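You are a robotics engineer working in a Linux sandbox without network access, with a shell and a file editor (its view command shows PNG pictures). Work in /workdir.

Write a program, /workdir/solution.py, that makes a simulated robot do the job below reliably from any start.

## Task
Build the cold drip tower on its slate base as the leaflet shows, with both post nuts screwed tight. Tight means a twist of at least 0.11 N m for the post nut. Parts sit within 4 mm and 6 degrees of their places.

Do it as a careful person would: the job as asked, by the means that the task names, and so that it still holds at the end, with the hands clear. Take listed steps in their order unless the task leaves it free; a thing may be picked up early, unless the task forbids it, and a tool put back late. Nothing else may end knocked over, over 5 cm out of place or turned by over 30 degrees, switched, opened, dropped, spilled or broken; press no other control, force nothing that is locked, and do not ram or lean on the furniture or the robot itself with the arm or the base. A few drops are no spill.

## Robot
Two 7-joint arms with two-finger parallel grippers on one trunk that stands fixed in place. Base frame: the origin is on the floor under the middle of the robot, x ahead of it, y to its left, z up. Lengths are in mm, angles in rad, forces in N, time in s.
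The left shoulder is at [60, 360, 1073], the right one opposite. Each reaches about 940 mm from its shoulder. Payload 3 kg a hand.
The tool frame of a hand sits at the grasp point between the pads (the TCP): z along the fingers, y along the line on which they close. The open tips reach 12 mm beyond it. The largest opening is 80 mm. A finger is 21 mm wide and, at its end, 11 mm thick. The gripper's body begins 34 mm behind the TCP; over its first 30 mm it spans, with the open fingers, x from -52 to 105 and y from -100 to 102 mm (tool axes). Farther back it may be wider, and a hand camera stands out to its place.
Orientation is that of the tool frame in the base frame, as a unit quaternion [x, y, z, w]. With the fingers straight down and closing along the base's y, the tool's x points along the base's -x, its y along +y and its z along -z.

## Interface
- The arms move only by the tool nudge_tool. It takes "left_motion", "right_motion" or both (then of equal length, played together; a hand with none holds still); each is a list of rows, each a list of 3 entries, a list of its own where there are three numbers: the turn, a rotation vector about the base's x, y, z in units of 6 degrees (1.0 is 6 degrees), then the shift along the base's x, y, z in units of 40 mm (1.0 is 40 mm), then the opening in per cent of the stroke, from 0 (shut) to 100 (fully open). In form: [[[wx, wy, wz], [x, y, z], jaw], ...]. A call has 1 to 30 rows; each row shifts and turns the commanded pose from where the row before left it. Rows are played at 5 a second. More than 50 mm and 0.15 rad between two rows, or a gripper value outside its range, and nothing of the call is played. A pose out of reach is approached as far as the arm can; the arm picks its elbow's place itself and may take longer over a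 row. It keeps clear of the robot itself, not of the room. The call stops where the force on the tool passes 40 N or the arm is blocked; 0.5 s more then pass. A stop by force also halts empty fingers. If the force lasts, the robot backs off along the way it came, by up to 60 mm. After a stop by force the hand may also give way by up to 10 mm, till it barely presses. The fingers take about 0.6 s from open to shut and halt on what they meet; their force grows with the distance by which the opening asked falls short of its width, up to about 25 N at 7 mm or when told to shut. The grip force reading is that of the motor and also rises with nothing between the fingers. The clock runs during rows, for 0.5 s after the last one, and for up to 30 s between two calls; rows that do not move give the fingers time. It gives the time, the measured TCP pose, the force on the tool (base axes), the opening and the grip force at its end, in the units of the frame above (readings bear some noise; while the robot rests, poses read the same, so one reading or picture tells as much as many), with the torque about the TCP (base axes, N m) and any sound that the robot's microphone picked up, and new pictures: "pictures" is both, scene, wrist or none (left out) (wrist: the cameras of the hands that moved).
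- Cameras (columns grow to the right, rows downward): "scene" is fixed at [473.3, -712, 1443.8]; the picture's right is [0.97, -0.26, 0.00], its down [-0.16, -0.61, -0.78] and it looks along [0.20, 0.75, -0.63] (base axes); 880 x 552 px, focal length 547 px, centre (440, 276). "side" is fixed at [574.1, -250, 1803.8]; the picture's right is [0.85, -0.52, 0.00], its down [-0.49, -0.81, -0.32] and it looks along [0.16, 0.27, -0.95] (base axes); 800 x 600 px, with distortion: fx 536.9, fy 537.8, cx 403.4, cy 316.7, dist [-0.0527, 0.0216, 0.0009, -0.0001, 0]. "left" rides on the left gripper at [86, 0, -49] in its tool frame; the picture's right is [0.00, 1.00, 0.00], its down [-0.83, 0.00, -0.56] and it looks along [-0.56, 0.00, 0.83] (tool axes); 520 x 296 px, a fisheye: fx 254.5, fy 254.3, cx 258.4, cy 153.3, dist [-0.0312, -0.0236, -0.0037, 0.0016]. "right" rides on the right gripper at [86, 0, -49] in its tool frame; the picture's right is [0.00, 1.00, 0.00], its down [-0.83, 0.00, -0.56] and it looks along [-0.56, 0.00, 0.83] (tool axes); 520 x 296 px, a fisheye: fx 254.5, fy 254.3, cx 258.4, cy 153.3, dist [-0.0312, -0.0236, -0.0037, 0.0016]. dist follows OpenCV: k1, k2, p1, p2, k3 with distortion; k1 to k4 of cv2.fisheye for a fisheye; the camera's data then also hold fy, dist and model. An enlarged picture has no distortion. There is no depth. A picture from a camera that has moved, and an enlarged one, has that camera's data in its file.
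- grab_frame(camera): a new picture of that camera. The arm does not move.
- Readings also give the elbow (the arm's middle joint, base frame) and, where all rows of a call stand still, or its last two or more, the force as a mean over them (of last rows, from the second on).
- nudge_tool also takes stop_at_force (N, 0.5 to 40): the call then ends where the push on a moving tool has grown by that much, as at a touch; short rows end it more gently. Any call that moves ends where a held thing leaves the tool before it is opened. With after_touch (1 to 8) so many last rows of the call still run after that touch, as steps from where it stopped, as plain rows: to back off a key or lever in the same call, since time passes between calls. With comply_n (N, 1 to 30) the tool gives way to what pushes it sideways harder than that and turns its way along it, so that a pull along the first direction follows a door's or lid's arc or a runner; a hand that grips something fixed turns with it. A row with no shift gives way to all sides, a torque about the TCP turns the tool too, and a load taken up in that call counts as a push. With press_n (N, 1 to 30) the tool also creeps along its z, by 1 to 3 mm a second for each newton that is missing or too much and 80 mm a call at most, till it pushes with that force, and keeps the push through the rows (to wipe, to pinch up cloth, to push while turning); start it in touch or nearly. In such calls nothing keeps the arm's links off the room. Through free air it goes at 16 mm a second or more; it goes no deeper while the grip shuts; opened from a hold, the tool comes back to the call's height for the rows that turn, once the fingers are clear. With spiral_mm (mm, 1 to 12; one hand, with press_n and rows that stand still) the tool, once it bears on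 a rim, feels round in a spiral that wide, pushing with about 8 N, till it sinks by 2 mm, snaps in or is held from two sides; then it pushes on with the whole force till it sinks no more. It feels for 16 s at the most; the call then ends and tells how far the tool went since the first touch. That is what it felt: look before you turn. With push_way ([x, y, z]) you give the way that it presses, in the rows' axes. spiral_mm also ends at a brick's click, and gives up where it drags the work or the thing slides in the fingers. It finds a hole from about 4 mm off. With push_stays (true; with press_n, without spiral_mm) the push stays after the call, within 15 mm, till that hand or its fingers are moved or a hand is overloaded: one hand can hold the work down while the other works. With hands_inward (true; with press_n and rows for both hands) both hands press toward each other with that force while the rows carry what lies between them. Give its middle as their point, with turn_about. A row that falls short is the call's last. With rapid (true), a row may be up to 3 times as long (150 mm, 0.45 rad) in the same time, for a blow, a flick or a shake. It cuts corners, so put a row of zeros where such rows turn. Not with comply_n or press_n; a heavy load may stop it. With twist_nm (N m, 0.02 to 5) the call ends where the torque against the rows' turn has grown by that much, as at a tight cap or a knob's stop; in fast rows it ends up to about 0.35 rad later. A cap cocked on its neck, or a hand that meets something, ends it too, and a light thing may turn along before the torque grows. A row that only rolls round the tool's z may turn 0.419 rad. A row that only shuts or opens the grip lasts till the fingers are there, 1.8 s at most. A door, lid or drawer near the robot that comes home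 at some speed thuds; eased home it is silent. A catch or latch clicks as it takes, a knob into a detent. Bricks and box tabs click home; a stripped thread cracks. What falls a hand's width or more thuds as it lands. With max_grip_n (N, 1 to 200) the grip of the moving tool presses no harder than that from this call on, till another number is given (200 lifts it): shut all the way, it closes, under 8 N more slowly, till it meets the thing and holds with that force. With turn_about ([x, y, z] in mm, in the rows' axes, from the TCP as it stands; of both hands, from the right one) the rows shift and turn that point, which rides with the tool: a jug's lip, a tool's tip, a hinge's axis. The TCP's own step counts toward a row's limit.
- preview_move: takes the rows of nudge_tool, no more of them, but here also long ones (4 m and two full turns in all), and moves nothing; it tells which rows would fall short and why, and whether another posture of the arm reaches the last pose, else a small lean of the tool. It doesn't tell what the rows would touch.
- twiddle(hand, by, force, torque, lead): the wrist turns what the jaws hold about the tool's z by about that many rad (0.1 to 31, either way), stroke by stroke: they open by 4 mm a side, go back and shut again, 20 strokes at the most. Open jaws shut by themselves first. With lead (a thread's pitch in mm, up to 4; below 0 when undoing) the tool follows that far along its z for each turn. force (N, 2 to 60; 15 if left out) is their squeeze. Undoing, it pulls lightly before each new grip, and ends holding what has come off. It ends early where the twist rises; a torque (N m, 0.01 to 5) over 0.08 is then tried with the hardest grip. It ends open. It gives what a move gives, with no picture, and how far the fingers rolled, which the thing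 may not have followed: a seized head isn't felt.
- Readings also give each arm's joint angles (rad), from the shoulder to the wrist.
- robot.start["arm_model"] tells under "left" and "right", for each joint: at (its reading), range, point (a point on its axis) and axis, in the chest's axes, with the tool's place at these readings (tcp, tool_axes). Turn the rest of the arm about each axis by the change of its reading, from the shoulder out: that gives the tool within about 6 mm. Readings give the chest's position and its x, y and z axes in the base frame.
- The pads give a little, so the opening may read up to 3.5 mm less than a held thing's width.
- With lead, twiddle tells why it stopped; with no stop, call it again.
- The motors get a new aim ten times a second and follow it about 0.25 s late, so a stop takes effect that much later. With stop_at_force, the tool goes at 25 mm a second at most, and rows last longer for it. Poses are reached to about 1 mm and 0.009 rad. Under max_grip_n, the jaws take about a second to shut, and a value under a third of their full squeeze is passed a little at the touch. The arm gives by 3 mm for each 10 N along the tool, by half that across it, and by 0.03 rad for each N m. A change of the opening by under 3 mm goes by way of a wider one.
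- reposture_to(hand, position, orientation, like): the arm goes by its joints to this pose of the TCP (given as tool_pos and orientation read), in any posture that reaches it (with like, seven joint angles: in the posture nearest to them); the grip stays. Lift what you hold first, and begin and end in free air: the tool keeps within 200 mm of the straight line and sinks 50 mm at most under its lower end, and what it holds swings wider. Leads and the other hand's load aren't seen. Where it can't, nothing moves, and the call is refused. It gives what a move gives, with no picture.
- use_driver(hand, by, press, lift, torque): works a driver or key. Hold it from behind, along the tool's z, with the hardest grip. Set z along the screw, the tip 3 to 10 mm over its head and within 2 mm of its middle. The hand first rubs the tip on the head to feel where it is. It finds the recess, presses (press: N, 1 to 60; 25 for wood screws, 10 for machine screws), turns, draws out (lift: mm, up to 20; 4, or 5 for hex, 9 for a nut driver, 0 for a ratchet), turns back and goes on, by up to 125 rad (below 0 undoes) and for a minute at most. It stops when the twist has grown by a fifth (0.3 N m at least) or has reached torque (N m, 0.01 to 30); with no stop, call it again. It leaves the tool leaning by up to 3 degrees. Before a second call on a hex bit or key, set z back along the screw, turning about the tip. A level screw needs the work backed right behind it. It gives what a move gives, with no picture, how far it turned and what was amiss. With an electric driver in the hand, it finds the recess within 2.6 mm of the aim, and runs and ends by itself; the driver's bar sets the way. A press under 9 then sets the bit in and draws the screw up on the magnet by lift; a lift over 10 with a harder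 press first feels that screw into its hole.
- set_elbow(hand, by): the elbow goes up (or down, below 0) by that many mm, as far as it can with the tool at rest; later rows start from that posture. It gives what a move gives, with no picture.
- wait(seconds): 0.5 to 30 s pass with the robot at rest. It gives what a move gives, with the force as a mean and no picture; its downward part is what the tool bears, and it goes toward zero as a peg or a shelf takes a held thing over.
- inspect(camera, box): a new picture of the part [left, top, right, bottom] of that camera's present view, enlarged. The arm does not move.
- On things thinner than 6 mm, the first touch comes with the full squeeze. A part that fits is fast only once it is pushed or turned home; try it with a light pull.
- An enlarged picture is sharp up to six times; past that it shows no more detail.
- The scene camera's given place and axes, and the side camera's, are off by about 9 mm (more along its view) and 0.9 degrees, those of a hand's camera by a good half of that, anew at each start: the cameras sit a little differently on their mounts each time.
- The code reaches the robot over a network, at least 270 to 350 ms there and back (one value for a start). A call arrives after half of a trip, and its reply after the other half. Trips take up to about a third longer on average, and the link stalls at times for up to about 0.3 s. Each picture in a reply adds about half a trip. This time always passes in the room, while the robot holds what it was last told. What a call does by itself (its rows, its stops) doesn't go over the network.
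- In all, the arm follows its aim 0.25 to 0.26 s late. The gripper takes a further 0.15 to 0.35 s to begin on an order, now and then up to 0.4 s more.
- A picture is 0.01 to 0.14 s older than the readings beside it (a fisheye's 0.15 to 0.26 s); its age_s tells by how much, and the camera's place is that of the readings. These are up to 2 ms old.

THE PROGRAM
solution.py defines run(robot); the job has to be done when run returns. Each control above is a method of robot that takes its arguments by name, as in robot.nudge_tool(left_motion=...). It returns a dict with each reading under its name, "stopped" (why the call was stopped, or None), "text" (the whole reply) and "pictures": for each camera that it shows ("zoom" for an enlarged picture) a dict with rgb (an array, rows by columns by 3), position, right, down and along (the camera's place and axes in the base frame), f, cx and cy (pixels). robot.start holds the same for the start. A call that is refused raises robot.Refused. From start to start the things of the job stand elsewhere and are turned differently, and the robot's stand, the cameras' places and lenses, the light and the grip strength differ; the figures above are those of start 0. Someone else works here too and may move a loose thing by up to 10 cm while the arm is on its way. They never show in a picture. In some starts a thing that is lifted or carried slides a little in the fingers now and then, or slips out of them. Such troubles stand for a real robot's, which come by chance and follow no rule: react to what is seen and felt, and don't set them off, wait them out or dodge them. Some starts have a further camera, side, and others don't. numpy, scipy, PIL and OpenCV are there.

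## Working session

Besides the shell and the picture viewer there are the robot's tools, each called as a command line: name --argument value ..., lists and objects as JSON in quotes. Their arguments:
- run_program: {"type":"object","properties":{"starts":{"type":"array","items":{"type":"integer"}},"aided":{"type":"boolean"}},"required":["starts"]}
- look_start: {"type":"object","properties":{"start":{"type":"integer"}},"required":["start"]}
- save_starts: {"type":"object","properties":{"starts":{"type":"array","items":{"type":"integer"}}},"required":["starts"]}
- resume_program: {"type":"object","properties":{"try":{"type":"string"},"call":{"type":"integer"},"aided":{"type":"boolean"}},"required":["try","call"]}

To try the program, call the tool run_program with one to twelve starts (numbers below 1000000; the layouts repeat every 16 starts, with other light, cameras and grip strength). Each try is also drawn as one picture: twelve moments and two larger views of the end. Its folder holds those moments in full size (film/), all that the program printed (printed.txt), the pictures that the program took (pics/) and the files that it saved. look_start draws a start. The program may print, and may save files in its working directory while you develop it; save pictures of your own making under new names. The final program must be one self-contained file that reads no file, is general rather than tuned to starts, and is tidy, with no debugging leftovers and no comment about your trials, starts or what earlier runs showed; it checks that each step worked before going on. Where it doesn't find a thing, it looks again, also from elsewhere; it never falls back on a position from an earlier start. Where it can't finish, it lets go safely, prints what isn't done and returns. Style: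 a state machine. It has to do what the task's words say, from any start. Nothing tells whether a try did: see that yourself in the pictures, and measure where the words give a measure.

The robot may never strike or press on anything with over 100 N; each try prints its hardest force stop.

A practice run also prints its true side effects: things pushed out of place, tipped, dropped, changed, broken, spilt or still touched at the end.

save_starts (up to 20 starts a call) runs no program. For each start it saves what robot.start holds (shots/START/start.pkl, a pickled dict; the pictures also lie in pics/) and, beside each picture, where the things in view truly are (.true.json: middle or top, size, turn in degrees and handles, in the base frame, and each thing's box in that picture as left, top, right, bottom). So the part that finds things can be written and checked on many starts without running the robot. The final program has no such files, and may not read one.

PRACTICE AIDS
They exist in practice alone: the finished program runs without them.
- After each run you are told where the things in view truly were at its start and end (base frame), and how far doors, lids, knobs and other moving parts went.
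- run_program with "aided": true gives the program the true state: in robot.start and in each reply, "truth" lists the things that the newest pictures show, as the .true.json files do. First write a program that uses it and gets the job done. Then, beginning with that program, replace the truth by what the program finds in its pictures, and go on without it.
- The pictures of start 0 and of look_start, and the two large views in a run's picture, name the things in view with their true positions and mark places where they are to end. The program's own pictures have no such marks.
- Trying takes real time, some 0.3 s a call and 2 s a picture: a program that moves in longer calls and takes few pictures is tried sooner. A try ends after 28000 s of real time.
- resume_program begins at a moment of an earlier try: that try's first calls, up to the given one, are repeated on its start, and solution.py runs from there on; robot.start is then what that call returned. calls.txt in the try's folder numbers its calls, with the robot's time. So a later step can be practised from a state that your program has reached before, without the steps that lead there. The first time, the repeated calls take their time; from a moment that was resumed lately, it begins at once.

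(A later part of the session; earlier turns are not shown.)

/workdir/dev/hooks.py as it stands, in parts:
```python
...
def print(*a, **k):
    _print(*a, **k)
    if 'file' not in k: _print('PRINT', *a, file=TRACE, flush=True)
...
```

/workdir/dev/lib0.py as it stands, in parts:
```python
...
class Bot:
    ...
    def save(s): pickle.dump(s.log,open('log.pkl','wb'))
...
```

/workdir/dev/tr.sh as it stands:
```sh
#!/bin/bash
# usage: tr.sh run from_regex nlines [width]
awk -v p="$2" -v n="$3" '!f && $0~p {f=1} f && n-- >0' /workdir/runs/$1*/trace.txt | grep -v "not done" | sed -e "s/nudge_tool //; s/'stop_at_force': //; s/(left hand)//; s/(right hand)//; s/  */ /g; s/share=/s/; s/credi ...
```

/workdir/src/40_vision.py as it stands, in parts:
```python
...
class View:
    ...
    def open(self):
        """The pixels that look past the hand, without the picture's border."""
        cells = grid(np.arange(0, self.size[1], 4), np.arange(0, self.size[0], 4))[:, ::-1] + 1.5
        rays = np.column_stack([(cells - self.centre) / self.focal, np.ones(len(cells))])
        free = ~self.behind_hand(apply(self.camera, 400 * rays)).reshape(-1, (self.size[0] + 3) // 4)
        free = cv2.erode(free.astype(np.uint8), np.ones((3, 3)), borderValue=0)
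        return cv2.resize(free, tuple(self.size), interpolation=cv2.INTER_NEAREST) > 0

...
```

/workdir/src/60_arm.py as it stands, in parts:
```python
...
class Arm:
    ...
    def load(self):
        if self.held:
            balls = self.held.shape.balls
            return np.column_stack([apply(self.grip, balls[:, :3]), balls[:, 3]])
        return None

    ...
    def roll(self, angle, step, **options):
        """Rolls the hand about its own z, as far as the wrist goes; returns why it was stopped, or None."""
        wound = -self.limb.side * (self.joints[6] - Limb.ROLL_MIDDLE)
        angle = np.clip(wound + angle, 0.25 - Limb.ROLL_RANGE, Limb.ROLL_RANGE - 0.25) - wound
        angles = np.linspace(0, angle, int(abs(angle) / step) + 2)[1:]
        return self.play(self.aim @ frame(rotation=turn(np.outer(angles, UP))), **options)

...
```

```bash
cd /workdir; grep ">>" runs/021*/trace.txt | cut -c1-200; grep -vE "^ |>>" runs/021*/trace.txt | cut -c1-130 | tail -n +20 | head -100
```

```text
>> drop 25.4 (array([ 664.,   34., 1051.]), 164.0, 0, [([664.0, -43.0, 970.0], -128.0)])
>> k=0 F=200 h=16 gap=25.0 rel=210 off=6.2 tilt=2
>>      down off=0.8 0
>> k=1 F=200 h=16 gap=25.1 rel=210 off=0.8 tilt=0
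>> k=2 F=12 h=16 gap=25.8 rel=210 off=6.5 tilt=2
>>      roll off=0.7 0
>> k=3 F=200 h=12 gap=26.3 rel=225 off=0.7 tilt=0
>> k=4 F=200 h=12 gap=26.0 rel=229 off=0.7 tilt=0
>> k=5 F=12 h=12 gap=26.4 rel=232 off=0.7 tilt=0
>> k=6 F=200 h=19 gap=25.4 rel=235 off=0.7 tilt=0
>> k=7 F=200 h=19 gap=25.1 rel=239 off=0.7 tilt=0
>> k=8 F=12 h=19 gap=25.8 rel=242 off=0.7 tilt=0
>> k=9 F=200 h=16 gap=25.0 rel=246 off=0.7 tilt=0
>> k=10 F=200 h=16 gap=24.9 rel=250 off=0.7 tilt=0
>> k=11 F=12 h=16 gap=26.0 rel=255 off=0.8 tilt=0
>> k=12 F=200 h=12 gap=25.6 rel=258 off=0.8 tilt=0
>> k=13 F=200 h=12 gap=25.8 rel=261 off=0.8 tilt=0
>> k=14 F=12 h=12 gap=26.7 rel=265 off=0.8 tilt=0
>> k=15 F=200 h=19 gap=26.3 rel=268 off=0.8 tilt=0
>> k=16 F=200 h=19 gap=25.9 rel=272 off=0.8 tilt=0
>> k=17 F=12 h=19 gap=26.7 rel=275 off=0.8 tilt=0
>> k=18 F=200 h=16 gap=26.1 rel=279 off=0.8 tilt=0
>> k=19 F=200 h=16 gap=25.6 rel=283 off=0.8 tilt=0
>> k=20 F=12 h=16 gap=26.0 rel=287 off=0.8 tilt=0
>> k=21 F=200 h=12 gap=25.2 rel=291 off=0.8 tilt=0
>> k=22 F=200 h=12 gap=25.1 rel=293 off=0.8 tilt=0
>> k=23 F=12 h=12 gap=25.8 rel=297 off=0.8 tilt=0
>> k=24 F=200 h=19 gap=25.7 rel=299 off=0.8 tilt=0
>> k=25 F=200 h=19 gap=26.2 rel=303 off=0.8 tilt=0
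>> k=26 F=12 h=19 gap=27.0 rel=307 off=0.8 tilt=0
>> k=27 F=200 h=16 gap=26.7 rel=310 off=0.8 tilt=0
>> k=28 F=200 h=16 gap=26.4 rel=314 off=0.9 tilt=0
>> k=29 F=12 h=16 gap=27.3 rel=317 off=0.9 tilt=0
>> k=30 F=200 h=12 gap=26.7 rel=321 off=0.8 tilt=0
>> k=31 F=200 h=12 gap=26.5 rel=324 off=0.8 tilt=0
>> k=32 F=12 h=12 gap=26.9 rel=328 off=0.8 tilt=0
>> k=33 F=200 h=19 gap=26.0 rel=331 off=0.9 tilt=0
>> k=34 F=200 h=19 gap=25.7 rel=336 off=0.9 tilt=0
>> k=35 F=12 h=19 gap=26.5 rel=339 off=0.8 tilt=0
>> k=36 F=200 h=16 gap=26.0 rel=342 off=0.8 tilt=0
>> k=37 F=200 h=16 gap=26.1 rel=346 off=0.9 tilt=0
>> k=38 F=12 h=16 gap=27.1 rel=349 off=0.9 tilt=0
>> k=39 F=200 h=12 gap=27.0 rel=353 off=0.8 tilt=0
>> k=40 F=200 h=12 gap=26.9 rel=357 off=0.8 tilt=0
>> k=41 F=12 h=12 gap=27.6 rel=0 off=3.5 tilt=1
>> k=42 F=200 h=19 gap=27.2 rel=3 off=0.8 tilt=0
>> k=43 F=200 h=19 gap=27.2 rel=7 off=0.8 tilt=0
>> k=44 F=12 h=19 gap=27.2 rel=11 off=0.8 tilt=0
>> k=45 F=200 h=16 gap=26.5 rel=15 off=0.8 tilt=0
>> k=46 F=200 h=16 gap=25.8 rel=18 off=0.8 tilt=0
>> k=47 F=12 h=16 gap=26.8 rel=22 off=0.8 tilt=0
>> (array([ 665.,   34., 1051.]), 162.0, 0, [([664.0, -43.0, 970.0], -128.0)])
screw nut #513 t=1294.5 cpu=16 short=7.78 tool=[-219.2   -0.4   -0.6]
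screw nut #518 t=1306.2 cpu=16 short=7.78 tool=[-220.2   -0.2   -0.1]
screw nut #523 t=1317.8 cpu=16 short=7.78 tool=[-221.     0.1    0. ]
screw nut #528 t=1329.3 cpu=16 short=7.78 tool=[-221.5    0.1   -0.1]
screw nut #533 t=1340.7 cpu=16 short=7.78 tool=[-222.2    0.     0.3]
screw nut #538 t=1352.3 cpu=16 short=7.78 tool=[-222.7   -0.3   -0.4]
screw nut #543 t=1363.8 cpu=16 short=7.78 tool=[-222.5    0.2    0.2]
tighten nut #548 t=1374.6 cpu=16
release nut #553 t=1383.3 cpu=16 short=7.78 tool=[59.2 -0.3 -0.1]
verify nut #555 t=1387.2 cpu=16
choose nut #557 t=1387.2 cpu=17
approach nut #557 t=1387.2 cpu=17 right cost=6 step=12 from=[595.7 160.6 758.3] tilt=-0
grasp nut #563 t=1410.2 cpu=18
lift nut #566 t=1414.8 cpu=18
carry nut #568 t=1417.0 cpu=18
align nut #569 t=1424.7 cpu=19
insert nut #573 t=1431.0 cpu=20 short=9.21 tool=[41.9  0.   0.1]
release nut #574 t=1433.2 cpu=20 short=0.71 tool=[41.9  0.   0.1]
verify nut #576 t=1437.1 cpu=20
choose nut #578 t=1437.1 cpu=20
approach nut #578 t=1437.1 cpu=20 right cost=6 step=12 from=[ 664.5 -113.8 1052.3] tilt=-0
screw nut #582 t=1445.3 cpu=21 short=7.77 tool=[41.9 -0.   0.3]
screw nut #587 t=1455.7 cpu=21 short=7.77 tool=[-75.8  -0.1  -0.2]
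screw nut #592 t=1467.1 cpu=21 short=7.77 tool=[-74.8  -0.1   0.3]
screw nut #597 t=1478.5 cpu=21 short=7.77 tool=[-74.7   0.4   0.2]
screw nut #602 t=1490.0 cpu=21 short=7.77 tool=[-75.   -0.4  -0.3]
screw nut #607 t=1501.5 cpu=21 short=7.77 tool=[-74.3   0.3   0.1]
screw nut #612 t=1512.8 cpu=21 short=7.77 tool=[-74.7  -0.    0.3]
screw nut #617 t=1524.7 cpu=21 short=7.77 tool=[-74.5   0.1  -0.3]
tighten nut #622 t=1534.6 cpu=21
release nut #627 t=1542.5 cpu=21 short=7.77 tool=[213.    0.3   0.3]
verify nut #629 t=1546.4 cpu=21
choose nut #631 t=1546.4 cpu=22
approach tank #631 t=1546.4 cpu=22 right cost=7 step=13 from=[ 709.8 -204.6  793.5] tilt=-32
grasp tank #636 t=1562.4 cpu=23
lift tank #639 t=1566.6 cpu=23
carry tank #641 t=1569.2 cpu=23
align tank #642 t=1578.1 cpu=24
insert tank #647 t=1585.2 cpu=26 short=23.14 tool=[ 74.5   0.1 -31.6]
release tank #648 t=1589.9 cpu=26 short=0.24 tool=[ 74.5   0.1 -31.7]
verify tank #650 t=1593.7 cpu=26
choose tank #652 t=1593.7 cpu=27
approach lid #652 t=1593.7 cpu=27 right cost=8 step=14 from=[ 565.1 -359.4  757.5] tilt=-12
grasp lid #657 t=1607.9 cpu=28
lift lid #661 t=1612.6 cpu=28
carry lid #664 t=1614.9 cpu=29
align lid #666 t=1625.0 cpu=29
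insert lid #670 t=1631.1 cpu=30 short=9.83 tool=[ 50.3  -0.3 -11.7]
release lid #671 t=1633.9 cpu=30 short=-0.17 tool=[ 50.2  -0.3 -11.8]
verify lid #673 t=1637.7 cpu=30
choose lid #676 t=1637.7 cpu=31
approach needle #676 t=1637.7 cpu=34 right cost=17 step=15 from=[ 604.5 -279.7  799.5] tilt=-32
grasp needle #680 t=1653.5 cpu=34
lift needle #683 t=1657.2 cpu=35
carry needle #685 t=1660.6 cpu=35
align needle #686 t=1668.5 cpu=36
insert needle #690 t=1674.5 cpu=37 short=90.89 tool=[ 73.7   0.2 -31.1]
release needle #694 t=1689.5 cpu=37 short=1.92 tool=[ 73.6   0.1 -31.3]
verify needle #696 t=1694.1 cpu=37
PRINT verify: the needle is not seen in its place
recover needle #698 t=1694.1 cpu=38
recheck needle #700 t=1699.1 cpu=38
choose needle #704 t=1706.9 cpu=39
finish #704 t=1706.9 cpu=39
PRINT the tower is built
END 705 1715.1 38.912144658
```

```bash
cd /workdir && grep -n "heard" runs/021*/trace.txt | cut -c1-200; dev/tr.sh 021 "^insert nut #573" 9 260; python3 - <<'E'
import pickle
L=pickle.load(open('runs/021_start9/log.pkl','rb')); last=None
for k,e in enumerate(L):
    s=[ (t['name'][-6:],t['centre'],t['yaw'],t['tilt']) for t in (e['truth'] or []) if t['name'][-6:] in ('reader','basket')]
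    if s!=last: print(k,e['tag'],s)
    last=s
E
dev/tr.sh 021 "^screw nut #543" 22 330;  dev/tr.sh 021 "^align needle" 50 200
```

```text
insert nut #573 t=1431.0 cpu=20 short=9.21 tool=[41.9 0. 0.1]
 #574 {3.5} p=[664.9, -113.0, 1058.8] F=[-0.1, 0.1, 0.5] M=[0.02, -0.02, 0.01] gap=24.9 
release nut #574 t=1433.2 cpu=20 short=0.71 tool=[41.9 0. 0.1]
verify nut #576 t=1437.1 cpu=20
 TRUTH [('r shelf', [665, -40, 1029], -90, 0), ('le post', [665, -114, 977], -87, 0), ('ost nut', [665, -114, 1051], -81, 0)]
 v20 nut s0.84 c0.73 d=[ 0.4 -0.2 -1. ] at=[ 665.1 -113.4 1041.5] lean=[-0.1 -0. ]
 v20 nut s0.71 c0.62 d=[-0.2 -0.6 0. ] at=[ 664.5 -113.8 1042.5] lean=[0. 0.]
choose nut #578 t=1437.1 cpu=20
approach nut #578 t=1437.1 cpu=20 right cost=6 step=12 from=[ 664.5 -113.8 1052.3] tilt=-0
0 approach shelf [('basket', [664.0, -42.0, 942.0], 134.0, 0), ('reader', [664.0, -43.0, 970.0], -128.0, 0)]
14 verify nut [('basket', [665.0, -39.0, 942.0], 140.0, 0), ('reader', [665.0, -40.0, 970.0], -125.0, 0)]
22 verify nut [('basket', [666.0, -40.0, 942.0], -145.0, 0), ('reader', [778.0, -127.0, 760.0], 96.0, 5)]
screw nut #543 t=1363.8 cpu=16 short=7.78 tool=[-222.5 0.2 0.2]
 TRUTH [('le post', [665, 34, 977], -126, 0), ('r shelf', [664, -39, 1029], -89, 0), ('ost nut', [664, 34, 1044], -60, 0)]
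 #545 {20} p=[665.6, 34.8, 1052.5] F=[0.8, -0.2, 0.6] M=[-0.01, -0.03, 0.01] gap=37.7 Q [-0.035, 0.546, 0.682, 1.477, -0.354, 1.246, -3.187] ypr=[137.9 -0. -0.3]
 #548 {'press_n': 7.0, 'twist_nm': 0.16} p=[665.9, 34.8, 1052.0] F=[-0.2, 0.5, -0.2] M=[0.11, 0.06, 0.02] gap=25.5 STOP 14 : the torque grew by the amount asked; the commanded pose is now the measured one
tighten nut #548 t=1374.6 cpu=16
 TRUTH [('le post', [666, 34, 977], -136, 1), ('r shelf', [657, -37, 1031], -97, 1), ('ost nut', [667, 36, 1044], 100, 1)]
 #550 {20} p=[666.1, 34.8, 1052.8] F=[-0.4, 0.8, -0.6] M=[0.04, -0.01, -0.03] gap=38.4 
 #553 {'press_n': 7.0, 'twist_nm': 0.24} p=[667.0, 34.5, 1053.3] F=[1.1, -0.5, 0.9] M=[-0.04, -0.1, 0.17] gap=25.1 STOP 6 : the torque grew by the amount asked; the commanded pose is now the measured one
release nut #553 t=1383.3 cpu=16 short=7.78 tool=[59.2 -0.3 -0.1]
verify nut #555 t=1387.2 cpu=16
 TRUTH [('le post', [666, 34, 977], -129, 0), ('r shelf', [665, -40, 1029], -90, 0), ('ost nut', [666, 34, 1044], 106, 0)]
 v14 nut s0.74 c0.66 d=[ 1.3 0.2 -0.1] at=[ 665.7 34.7 1034.4] lean=[-0.2 0.2]
 v14 nut s0.76 c0.67 d=[1.2 0.2 0. ] at=[ 665.6 34.7 1034.5] lean=[0. 0.]
choose nut #557 t=1387.2 cpu=17
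approach nut #557 t=1387.2 cpu=17 right cost=6 step=12 from=[595.7 160.6 758.3] tilt=-0
 v15 nut s0.79 c0.76 d=[ 0.7 -0.2 -0.1] at=[596.4 160.4 748.4] lean=[-0. 0.]
 #563 {6} p=[595.9, 160.4, 770.8] F=[-0.2, 0.1, -0.3] M=[-0.04, 0.0, -0.03] gap=46.9 
grasp nut #563 t=1410.2 cpu=18
 v16 nut s0.83 c0.79 d=[-0.1 -0.3 0. ] at=[596.2 160.1 748.4] lean=[-0. 0.]
 #565 {6} p=[596.9, 160.2, 764.1] F=[-0.3, 0.1, -0.3] M=[-0.03, 0.02, 0.0] gap=46.9 
lift nut #566 t=1414.8 cpu=18
 #567 {15} p=[596.7, 159.7, 799.4] F=[-0.2, 0.7, -0.1] M=[0.04, 0.0, -0.02] gap=24.9 
align needle #686 t=1668.5 cpu=36
 v38 needle s0.92 c0.54 d=[ 0.2 -0.4 -0. ] at=[ 664.3 -40. 1139.6] lean=[-0.5 0.1]
 v38 needle s0.91 c0.53 d=[-0. -0.1 -0. ] at=[ 664.2 -40.1 1139.6] lean=[-0.5 0.1]
 v38 lid s0.94 c0.58 d=[ 0.3 -0.1 0. ] at=[ 664.6 -39.5 1097.5] lean=[0. 0.]
 #688 {5} p=[665.5, -40.5, 1231.8] F=[0.4, -0.3, -1.1] M=[0.02, 0.01, -0.01] gap=16.6 
 v39 needle s0.91 c0.53 d=[ 0. 0.3 -0. ] at=[ 664.8 -39.3 1127.7] lean=[ 0.4 -0.1]
 v39 needle s0.91 c0.53 d=[-0. 0. 0.] at=[ 664.8 -39.2 1127.7] lean=[ 0.4 -0.1]
 v39 lid s0.96 c0.59 d=[ 0. -0.1 0. ] at=[ 664.6 -39.6 1097.5] lean=[0. 0.]
 #690 {5} p=[664.8, -41.0, 1222.3] F=[-0.7, -0.2, 0.0] M=[-0.01, 0.03, 0.0] gap=16.6 
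insert needle #690 t=1674.5 cpu=37 short=90.89 tool=[ 73.7 0.2 -31.1]
 #691 {3.5} p=[664.3, -40.4, 1176.9] F=[0.3, -0.7, -0.3] M=[-0.02, 0.0, -0.01] gap=16.6 Q [-0.164, 0.225, 0.627, 1.691, 0.344, 0.93, -1.019] ypr=[ 73.7 0.2 -31.1]
 #692 {3.5} p=[665.0, -41.2, 1133.5] F=[-0.9, -0.7, 2.3] M=[0.07, 0.0, -0.01] gap=16.6 Q [-0.161, 0.248, 0.625, 1.773, 0.36, 0.833, -1.061] ypr=[ 73.7 0.2 -31.3]
 #693 {3.5} p=[664.9, -41.4, 1133.5] F=[-0.6, -0.9, 1.0] M=[-0.03, -0.03, 0.0] gap=16.6 STOP 3 : FORCE | Q [-0.161, 0.248, 0.625, 1.772, 0.358, 0.834, -1.059] ypr=[ 73.7 0.2 -31.1]
 v40 needle s0.87 c0.40 d=[-0.2 0.1 -0.1] at=[ 664.5 -39.8 1029.3] lean=[-0.1 -0.2]
 v40 needle s0.88 c0.40 d=[-0. -0.2 0. ] at=[ 664.4 -40. 1029.4] lean=[-0.1 -0.2]
 v40 lid s0.68 c0.49 d=[-0.3 0.1 0. ] at=[ 664.3 -39.5 1097.5] lean=[0. 0.]
release needle #694 t=1689.5 cpu=37 short=1.92 tool=[ 73.6 0.1 -31.3]
 #695 {} p=[664.9, -41.2, 1133.5] F=[0.1, 0.0, 1.3] M=[0.01, -0.03, 0.0] gap=37.6 Q [-0.161, 0.248, 0.625, 1.772, 0.358, 0.834, -1.059] ypr=[ 73.7 0.2 -31.1]
 #696 {} p=[656.6, -70.7, 1185.2] F=[-0.2, 0.5, 0.1] M=[0.0, 0.0, -0.04] gap=37.6 Q [-0.215, 0.152, 0.613, 1.744, 0.412, 0.965, -1.091] ypr=[ 73.7 0.2 -31.1]
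verify needle #696 t=1694.1 cpu=37
 TRUTH [(' needle', [665, -39, 1080], -122, 0)]
 v41 needle s0.83 c0.29 d=[ 0.2 -2. 3.7] at=[ 664.6 -41.5 1031.2] lean=[-0.5 -1.2]
PRINT verify: the needle is not seen in its place
recover needle #698 t=1694.1 cpu=38
 #699 {} p=[656.6, -70.5, 1184.9] F=[0.0, -0.9, 0.0] M=[-0.01, 0.01, 0.01] gap=37.6 Q [-0.215, 0.152, 0.613, 1.745, 0.412, 0.965, -1.091] ypr=[ 73.7 0.2 -31.1]
 #700 {15} p=[650.5, -90.1, 1218.6] F=[-0.3, 0.4, -0.1] M=[0.02, 0.01, -0.03] gap=37.6 
recheck needle #700 t=1699.1 cpu=38
 #703 {} p=[645.1, -28.0, 1271.8] F=[0.3, -0.2, -0.2] M=[-0.01, 0.0, -0.01] gap=37.6 Q [0.126, 0.422, 0.675, 1.096, -0.51, 1.621, -1.923] ypr=[150. 0.3 14.9]
 v42 needle s0.69 c0.33 d=[-0.5 -1.9 1.3] at=[ 663.9 -41.4 1028.7] lean=[0.5 1.6]
 examine needle [ 664.4 -39.5 1078.5] v43 -> [ 664.4 -40. 1079.7] 2 0.69 0.33
choose needle #704 t=1706.9 cpu=39
finish #704 t=1706.9 cpu=39
PRINT the tower is built
END 705 1715.1 38.912144658
```

```bash
cd /workdir && dev/tr.sh 021 "^screw nut #582" 42 300 | sed -e "s/ Q \[.*//; s/the torque grew by the amount asked; the commanded pose is now the measured one/TORQUE/" | cut -c1-170; ls runs/021_start9/pics/*right.png | tr '\n' ' ' | sed 's/runs.021_start9.pics.//g'
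```

```text
screw nut #582 t=1445.3 cpu=21 short=7.77 tool=[41.9 -0. 0.3]
 TRUTH [('r shelf', [665, -40, 1029], -90, 0), ('le post', [665, -114, 977], -87, 0), ('ost nut', [665, -114, 1051], -81, 0)]
 #584 {20} p=[664.7, -113.5, 1053.1] F=[-0.3, -0.1, -0.2] M=[-0.01, 0.0, 0.0] gap=38.1 
 #587 {'press_n': 7.0, 'twist_nm': 0.16} p=[665.2, -113.8, 1052.2] F=[-0.1, -0.7, 8.5] M=[-0.11, 0.14, 0.0] gap=25.4 
screw nut #587 t=1455.7 cpu=21 short=7.77 tool=[-75.8 -0.1 -0.2]
 TRUTH [('r shelf', [664, -40, 1029], -90, 0), ('le post', [665, -114, 977], -91, 0), ('ost nut', [665, -114, 1050], -15, 0)]
 #589 {20} p=[664.3, -113.5, 1052.2] F=[0.0, 0.4, 0.2] M=[0.01, 0.01, 0.0] gap=38.3 
 #592 {'press_n': 7.0, 'twist_nm': 0.16} p=[664.6, -113.2, 1051.2] F=[-0.7, -1.9, 6.2] M=[-0.15, 0.12, -0.04] gap=26.1 
screw nut #592 t=1467.1 cpu=21 short=7.77 tool=[-74.8 -0.1 0.3]
 TRUTH [('r shelf', [664, -39, 1029], -90, 0), ('le post', [665, -113, 977], -96, 0), ('ost nut', [665, -113, 1049], 54, 0)]
 #594 {20} p=[664.7, -113.8, 1051.8] F=[0.5, 0.1, -0.4] M=[-0.04, 0.0, 0.0] gap=37.6 
 #597 {'press_n': 7.0, 'twist_nm': 0.16} p=[665.1, -113.9, 1051.1] F=[-0.1, -0.5, 6.5] M=[-0.01, 0.0, -0.01] gap=25.2 
screw nut #597 t=1478.5 cpu=21 short=7.77 tool=[-74.7 0.4 0.2]
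 TRUTH [('r shelf', [665, -40, 1029], -90, 0), ('le post', [665, -113, 977], -97, 0), ('ost nut', [665, -113, 1048], 124, 0)]
 #599 {20} p=[663.6, -113.6, 1053.3] F=[-0.5, -0.4, 0.0] M=[0.0, -0.03, -0.03] gap=37.9 
 #602 {'press_n': 7.0, 'twist_nm': 0.16} p=[664.5, -113.5, 1051.5] F=[-0.1, -0.5, 5.8] M=[-0.11, 0.13, 0.02] gap=25.8 
screw nut #602 t=1490.0 cpu=21 short=7.77 tool=[-75. -0.4 -0.3]
 TRUTH [('r shelf', [664, -40, 1029], -90, 0), ('le post', [665, -113, 977], -101, 0), ('ost nut', [664, -113, 1047], -167, 0)]
 #604 {20} p=[664.3, -112.9, 1052.9] F=[0.2, -0.5, 1.1] M=[-0.02, 0.0, 0.01] gap=38.1 
 #607 {'press_n': 7.0, 'twist_nm': 0.16} p=[664.3, -113.3, 1051.5] F=[-0.5, 0.7, 6.0] M=[-0.04, 0.09, 0.02] gap=24.7 
screw nut #607 t=1501.5 cpu=21 short=7.77 tool=[-74.3 0.3 0.1]
 TRUTH [('r shelf', [665, -40, 1029], -90, 0), ('le post', [665, -114, 977], -103, 0), ('ost nut', [665, -114, 1046], -98, 0)]
 #609 {20} p=[664.8, -113.6, 1052.6] F=[0.5, 0.1, 0.6] M=[-0.01, 0.01, 0.02] gap=37.7 
 #612 {'press_n': 7.0, 'twist_nm': 0.16} p=[665.0, -114.0, 1051.8] F=[-0.3, 0.9, 7.1] M=[0.04, 0.05, 0.01] gap=25.9 
screw nut #612 t=1512.8 cpu=21 short=7.77 tool=[-74.7 -0. 0.3]
 TRUTH [('r shelf', [665, -40, 1029], -90, 0), ('le post', [665, -114, 977], -105, 0), ('ost nut', [665, -114, 1045], -29, 0)]
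 #614 {20} p=[664.7, -113.7, 1052.9] F=[0.0, -0.5, 0.3] M=[-0.01, 0.04, -0.01] gap=37.4 
 #617 {'press_n': 7.0, 'twist_nm': 0.16} p=[665.2, -113.2, 1052.1] F=[-0.6, -0.4, 6.5] M=[-0.07, 0.03, 0.04] gap=25.1 
screw nut #617 t=1524.7 cpu=21 short=7.77 tool=[-74.5 0.1 -0.3]
 TRUTH [('r shelf', [665, -40, 1029], -90, 0), ('le post', [665, -113, 977], -110, 0), ('ost nut', [665, -114, 1044], 40, 0)]
 #619 {20} p=[665.3, -113.8, 1053.0] F=[0.4, -0.5, -0.3] M=[-0.02, 0.0, -0.03] gap=38.7 
 #622 {'press_n': 7.0, 'twist_nm': 0.16} p=[665.8, -112.9, 1051.8] F=[-0.9, -0.4, 2.0] M=[-0.18, -0.02, -0.16] gap=25.5 STOP 11 : TORQUE
tighten nut #622 t=1534.6 cpu=21
 TRUTH [('r shelf', [660, -40, 1030], -86, 1), ('le post', [666, -113, 977], -114, 1), ('ost nut', [665, -113, 1044], -123, 1)]
 #624 {20} p=[664.1, -113.8, 1052.7] F=[-0.7, -0.2, -0.4] M=[-0.01, 0.07, -0.03] gap=38.0 
 #627 {'press_n': 7.0, 'twist_nm': 0.24} p=[664.6, -114.3, 1053.2] F=[-0.4, 0.2, 1.6] M=[-0.02, 0.02, 0.0] gap=25.0 STOP 4 : TORQUE
release nut #627 t=1542.5 cpu=21 short=7.77 tool=[213. 0.3 0.3]
verify nut #629 t=1546.4 cpu=21
 TRUTH [('r shelf', [665, -39, 1029], -91, 0), ('le post', [665, -113, 977], -119, 0), ('ost nut', [665, -113, 1044], -129, 0)]
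 v22 nut s0.83 c0.43 d=[-0.2 1.4 -0.4] at=[ 664.3 -112.4 1034.1] lean=[-0.2 -0. ]
 v22 nut s0.79 c0.41 d=[-0. 1.5 0. ] at=[ 664.5 -112.3 1034.5] lean=[0. 0.]
choose nut #631 t=1546.4 cpu=22
669_right.png 676_right.png 681_right.png 686_right.png 691_right.png 696_right.png 701_right.png 706_right.png 712_right.png 717_right.png 724_right.png 745_right.png 769_right.png 793_right.png 
```

```bash
cd /workdir && python3 -c "
from PIL import Image, ImageDraw
import pickle,cv2,numpy as np,io
N=[706,712,717,724]
W=Image.new('RGB',(1560,592+520))
for k,n in enumerate(N):
    i=Image.open(f'runs/021_start9/pics/{n}_right.png')
    ImageDraw.Draw(i).text((3,3),str(n),fill=(255,0,255))
    W.paste(i,(520*(k%3),296*(k//3)))
L=pickle.load(open('runs/021_start9/log.pkl','rb'))
for k,n in enumerate([14,20,22]):
    W.paste(Image.open(io.BytesIO(L[n]['png'])),(520*k,592))
W.save('dev/m.png')
"; grep -E "^(6[5-9][0-9]) " runs/021_start9/calls.txt | tail -22 | tr '\n' ';'
```

```text
678 1569.2 s nudge_tool;679 1569.6 s inspect;680 1578.1 s nudge_tool;681 1578.5 s inspect;682 1579.0 s inspect;683 1581.9 s nudge_tool;684 1582.3 s inspect;685 1585.2 s nudge_tool;686 1589.9 s nudge_tool;687 1591.3 s nudge_tool;688 1593.7 s nudge_tool;689 1594.0 s grab_frame;690 1594.5 s inspect;691 1601.9 s nudge_tool;692 1602.2 s inspect;693 1602.7 s inspect;694 1604.7 s nudge_tool;695 1607.9 s nudge_tool;696 1608.2 s inspect;697 1608.7 s inspect;698 1610.6 s nudge_tool;699 1612.6 s nudge_tool;
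```

View /workdir/dev/m.png

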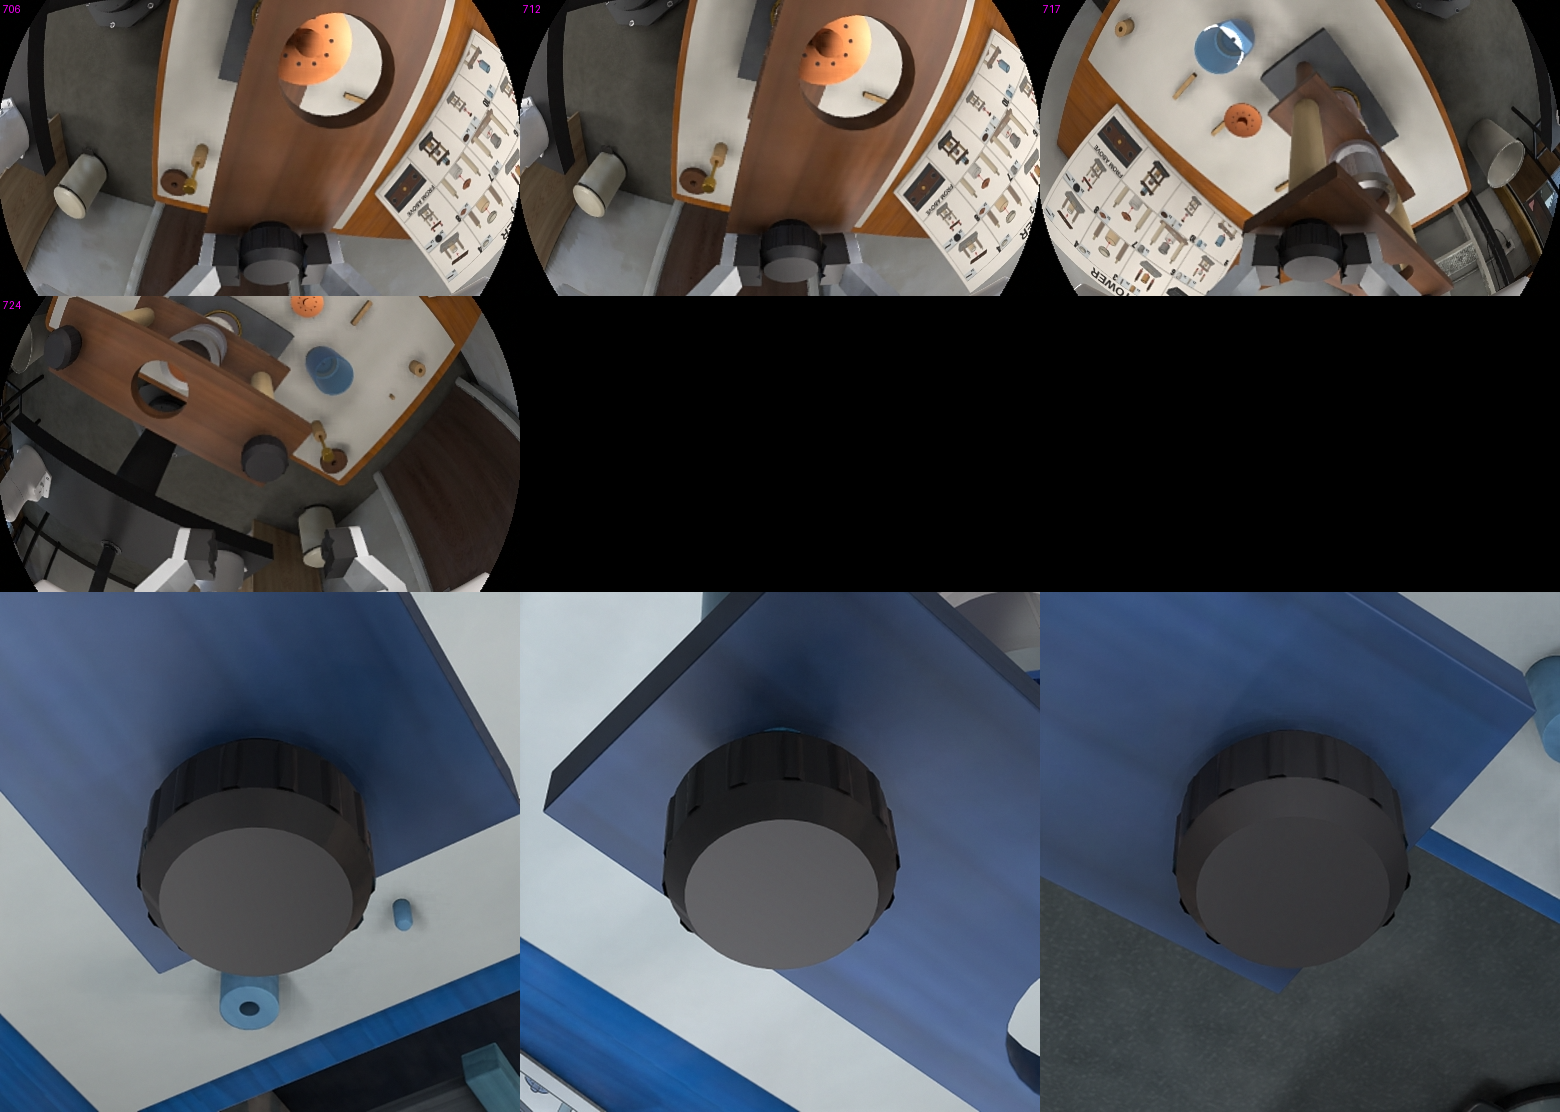

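```bash
cd /workdir
cat src/70_plan.py
```

```text
# ---------------------------------------------------------------------------------------- plans

@dataclass(frozen=True)
class Step:
    """One part of the leaflet: where its foot goes on the base, and how deep it enters its seat.

    supports are the earlier steps that form the seat; none means the base.
    """
    kind: str
    along: float
    height: float
    entry: float
    supports: tuple = ()


LEAFLET = [
    Step("carafe", 0, 30, 6), Step("dark post", POST_X, 6, 24), Step("dark post", -POST_X, 6, 24),
    Step("funnel", 0, 101, 7, (0,)),
    Step("shelf", 0, 148, 24, (1, 2)),
    Step("glass", 0, 138, 20, (4,)), Step("pale post", POST_X, 158, 14, (1,)), Step("pale post", -POST_X, 158, 14, (2,)),
    Step("basket", 0, 170, 38, (5,)),
    Step("spreader", 0, 211, 7, (8,)),
    Step("shelf", 0, 276, 24, (6, 7)), Step("nut", POST_X, 294, 6, (6,)), Step("nut", -POST_X, 294, 6, (7,)),
    Step("tank", 0, 266, 20, (10,)),
    Step("lid", 0, 349, 7, (13,)), Step("needle", 0, 279, 88, (14,)),
]
NUT_TRAVEL = 8.0

# For each kind: how low the finger tips reach on it, its width there, and how far it is lifted.
HOLDS = {
    "carafe": (54, 58, 35), "dark post": (124, 22, 45), "funnel": (8.5, 58, 35), "shelf": (0.5, 56, 35),
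    "glass": (46, 50, 45), "pale post": (100, 22, 35), "basket": (39.5, 52, 35), "spreader": (11.5, 14, 35),
    "nut": (4, 27, 35), "tank": (66, 58, 45), "lid": (8.5, 58, 35), "needle": (89, 17.6, 62),
}
STAND_OFF = 60.0
HOVER = 26.0
AWKWARD = 17.0


@dataclass
class Job:
    """A thing to be taken by an arm at a tool pose and put at a target; step is None off the tower."""
    thing: Thing
    target: np.ndarray
    step: Step
    arm: Arm
    pick: np.ndarray
    cost: float
    origin: np.ndarray = None
    tries: int = 0

    @property
    def entry(self):
        return entry(self.thing.kind, self.step)


def entry(kind, step):
    """How deep a kind enters its seat on the tower, or else its stand."""
    return step.entry if step else HOLDS[kind][2] - HOVER


def drawn_back(pose, by=STAND_OFF):
    return shifted(pose, -by * pose[..., :3, 2])


def opening_for(kind):
    return min(FULL_OPENING, HOLDS[kind][1] + 20)


def spins(kind):
    """The turns about its own axis that leave a kind the same."""
    angles = np.arange(0, 360, 180 if kind == "shelf" else 8) * DEG
    return frame(np.zeros(3), turn(np.outer(angles, UP)))


def grips(kind):
    """Tool poses in a kind's own frame from which to take it, and what speaks against each."""
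    tilts = [0, -12, 12, -22, 22, -32, 32, -42, 42, -52, 52, 62, -75, 75, -90, 90]
    tilt, short = grid(np.array(tilts) * DEG, [0, 5, 22, 42] if kind == "shelf" else [0, 4.5, 8]).T
    height = HOLDS[kind][0] + 12 * np.cos(tilt) + 10.5 * np.abs(np.sin(tilt))
    zero = np.zeros(len(tilt))
    states = np.column_stack([short * np.where(tilt < 0, -1, 1), zero, height, zero, zero, tilt])
    return tool_poses(states), 7 * tilt ** 2 + 1.5 * (tilt != 0) + short / (12 if kind == "shelf" else 2.5)


def stance_costs(arm, thing, holds, things, rise):
    """For each of some holds and each spin: the tool's pose at a thing, and its cost or infinity."""
    room, opening = arm.room, opening_for(thing.kind)
    poses = (thing.pose @ spins(thing.kind) @ holds[:, None]).reshape(-1, 4, 4)
    clear, leeway = np.full(len(poses), AMPLE), np.full(len(poses), np.inf)
    alive = np.arange(len(poses))
    for up, back in ((0, 0), (1, 0), (0, 1), (0.5, 0), (0, 0.33), (0, 0.66)):
        moved = shifted(poses[alive], up * rise * UP - back * STAND_OFF * poses[alive, :3, 2])
        gaps, slack = room.clearance(arm.limb, moved, opening, things)
        if not up:
            balls = hand_balls(opening)
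            own = thing.distance(apply(moved, balls[:, :3])) - balls[:, 3]
            gaps = np.where(own.min(axis=1) > 2, gaps, -1)
        clear[alive], leeway[alive] = np.minimum(clear[alive], gaps), np.minimum(leeway[alive], slack)
        alive = alive[clear[alive] > 2.5]
        if not len(alive):
            break
    costs = np.full(len(poses), np.inf)
    if len(alive):
        costs[alive] = 40 / clear[alive] + 50 / (leeway[alive] + 8)
        costs[alive] += 0.25 * np.abs(arm.limb.state(poses[alive])[:, 3] + arm.limb.side * 0.8)
    for pose in arm.shunned:
        costs += 12 * np.exp(-np.sum(((poses - pose) * [2, 2, 2, 0.03]) ** 2, axis=(1, 2)))
    return poses.reshape(len(holds), -1, 4, 4), costs.reshape(len(holds), -1)


def plan(arms, thing, target, step, things, limit=1000):
    """The best way to take a thing and put it at a target, if one costs less than a limit."""
    holds, against = grips(thing.kind)
    things = [other for other in things if other is not thing]
    best = None
    for some in np.array_split(np.argsort(against), -(-len(against) // 6)):
        for arm in arms:
            if limit < against[some].min() + 4:
                return best
            picks, costs = stance_costs(arm, thing, holds[some], things, HOLDS[thing.kind][2])
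            total = against[some] + costs.min(axis=1)
            able = total < limit
            if able.any():
                there, rise = Thing(thing.kind, target), HOVER + entry(thing.kind, step)
                total[able] += stance_costs(arm, there, holds[some][able], things, rise)[1].min(axis=1)
            k = total.argmin()
            if total[k] < limit:
                best, limit = Job(thing, target, step, arm, picks[k, costs[k].argmin()], total[k]), total[k]
    return best


def nominal(base, step):
    """The pose that the leaflet gives a part."""
    return base.pose @ frame([step.along, 0, step.height])


def screwed_down(base, step):
    return shifted(nominal(base, step), -NUT_TRAVEL * UP)


def matches(thing, pose):
    """Whether a thing is at a pose, but for a spin that leaves it the same."""
    off = thing.middle - Thing(thing.kind, pose).middle
    swing = norm(thing.pose[:3, 2] - pose[:3, 2])
    if thing.kind == "shelf":
        swing = max(swing, norm(np.cross(thing.pose[:3, 0], pose[:3, 0])))
    return norm(off[:2]) < 4 and abs(off[2]) < 3 and swing < 5 * DEG


def screwing(arms, nut, step, things):
    """The job of taking a nut on its post from straight above, to screw it down; or None."""
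    down = screwed_down(arms[0].room.base, step)
    down[:2, 3] = spot(nut.pose)[:2]
    hold, jobs = tool_poses(np.array([[0, 0, 19.0, 0, 0, 0]])), []
    for arm in arms:
        picks, costs = stance_costs(arm, Thing("nut", down), hold, [other for other in things if other is not nut], 0)
        jobs.append(Job(nut, down, step, arm, picks[0, costs.argmin()], costs.min()))
    return min((job for job in jobs if np.isfinite(job.cost)), key=lambda job: job.cost, default=None)


def seat(base, step, supports, near):
    """The pose of a part on its supports as they stand, spun about its axis as near a pose as it goes.

    It errs toward the leaflet's place, so that the play of the parts does not add up.
    """
    pose = nominal(base, step)
    if supports:
        mouths = np.array([spot(other.pose, spot(pose, step.entry)[2] - spot(other.pose)[2]) for other in supports])
        pose[:2, 3] += 0.75 * (mouths.mean(axis=0) - spot(pose))[:2]
        skew = (mouths[0] - mouths[-1]) @ pose[:3, 1] / (2 * POST_X)
        pose[:3, :3] = turn(0.5 * skew * UP) @ pose[:3, :3]
    spin = wrap(heading(near) - heading(pose))
    return pose @ frame(rotation=turn((np.round(spin / np.pi) * np.pi if step.kind == "shelf" else spin) * UP))


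def room_by(room, seated, step, thing):
    """The things that will be in the room when it is a step's turn and the thing is taken for it."""
    if step is next(step for step in LEAFLET if step not in seated):
        return room.things
    index = LEAFLET.index(step)
    built = [Thing(other.kind, nominal(room.base, other)) for other in LEAFLET[:index] if other not in seated]
    used = {other.kind for other in built}
    return built + [other for other in room.things
                    if other.kind not in used or other is thing or other in seated.values()]


def free_places(room, thing):
    """Poses in which a thing can stand clear of all else, the handiest first."""
    others = room.without(thing) + [Thing(step.kind, nominal(room.base, step)) for step in LEAFLET]
    if thing.kind in ("dark post", "needle", "glass", "tank"):
        stands = [other for other in room.things if other.kind == STANDS[thing.kind]]
        poses = [frame(spot(stand.pose), room.base.pose[:3, :3]) for stand in stands]
        return [pose for pose in poses if not overlaps(Thing(thing.kind, pose), others)]
    places, poses = room.places(20, border=-50), []
    points = np.column_stack([places, np.full(len(places), room.floor + 5)])
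    space = np.min([other.distance(points) for other in others], axis=0) - thing.shape.radius * (thing.kind != "shelf")
    worth = np.minimum(space, 75) - 0.25 * np.abs(places[:, 0] - spot(room.base.pose)[0] + 20)
    worth -= 0.08 * norm(places - thing.middle[:2]) + 1000 * (space < 25)
    for _ in range(8):
        place = places[worth.argmax()]
        worth[norm(places - place) < 60] = -np.inf
        pose, balls = frame([*place, room.floor], room.base.pose[:3, :3]), thing.shape.balls
        if room.gaps(apply(pose, balls[:, :3]), balls[:, 3], others).min() > 15:
            poses.append(pose)
    return poses


def shift_aside(arms, room, seated, thing, step, limit):
    """A job that stands a thing elsewhere, if that and its step from there cost less than a limit."""
    others, best = [other for other in room_by(room, seated, step, thing) if other is not thing], None
    for pose in free_places(room, thing):
        later = plan(arms, Thing(thing.kind, pose), nominal(room.base, step), step, others, limit - 4)
        job = later and plan(arms, thing, pose, None, room.things, limit - later.cost)
        if job:
            best, limit = job, job.cost + later.cost - 3
    return best


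def next_job(arms, room, seated, vetted):
    """The next step of the leaflet; but first a part is moved that would be hard to get at its turn."""
    todo = [step for step in LEAFLET if step not in seated]
    first = None
    for kind in dict.fromkeys(step.kind for step in todo):
        things = [thing for thing in room.things if thing.kind == kind and thing not in seated.values()]
        turns = [step for step in todo if step.kind == kind]
        if kind != todo[0].kind and all(thing in vetted for thing in things):
            continue
        jobs = {(thing, step): plan(arms, thing, nominal(room.base, step), step, room_by(room, seated, step, thing))
                for thing in things for step in turns}
        costs = {pair: job.cost if job else 1000 for pair, job in jobs.items()}
        pairs = min((list(zip(order, turns)) for order in itertools.permutations(things)),
                    key=lambda pairs: sum(costs[pair] for pair in pairs))
        for thing, step in pairs:
            if costs[thing, step] > AWKWARD and (thing not in vetted or step is todo[0]):
                job = shift_aside(arms, room, seated, thing, step, costs[thing, step] - 2)
                if job:
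                    return job
            vetted.append(thing)
            if step is todo[0]:
                first = jobs[thing, step]
    return first
```

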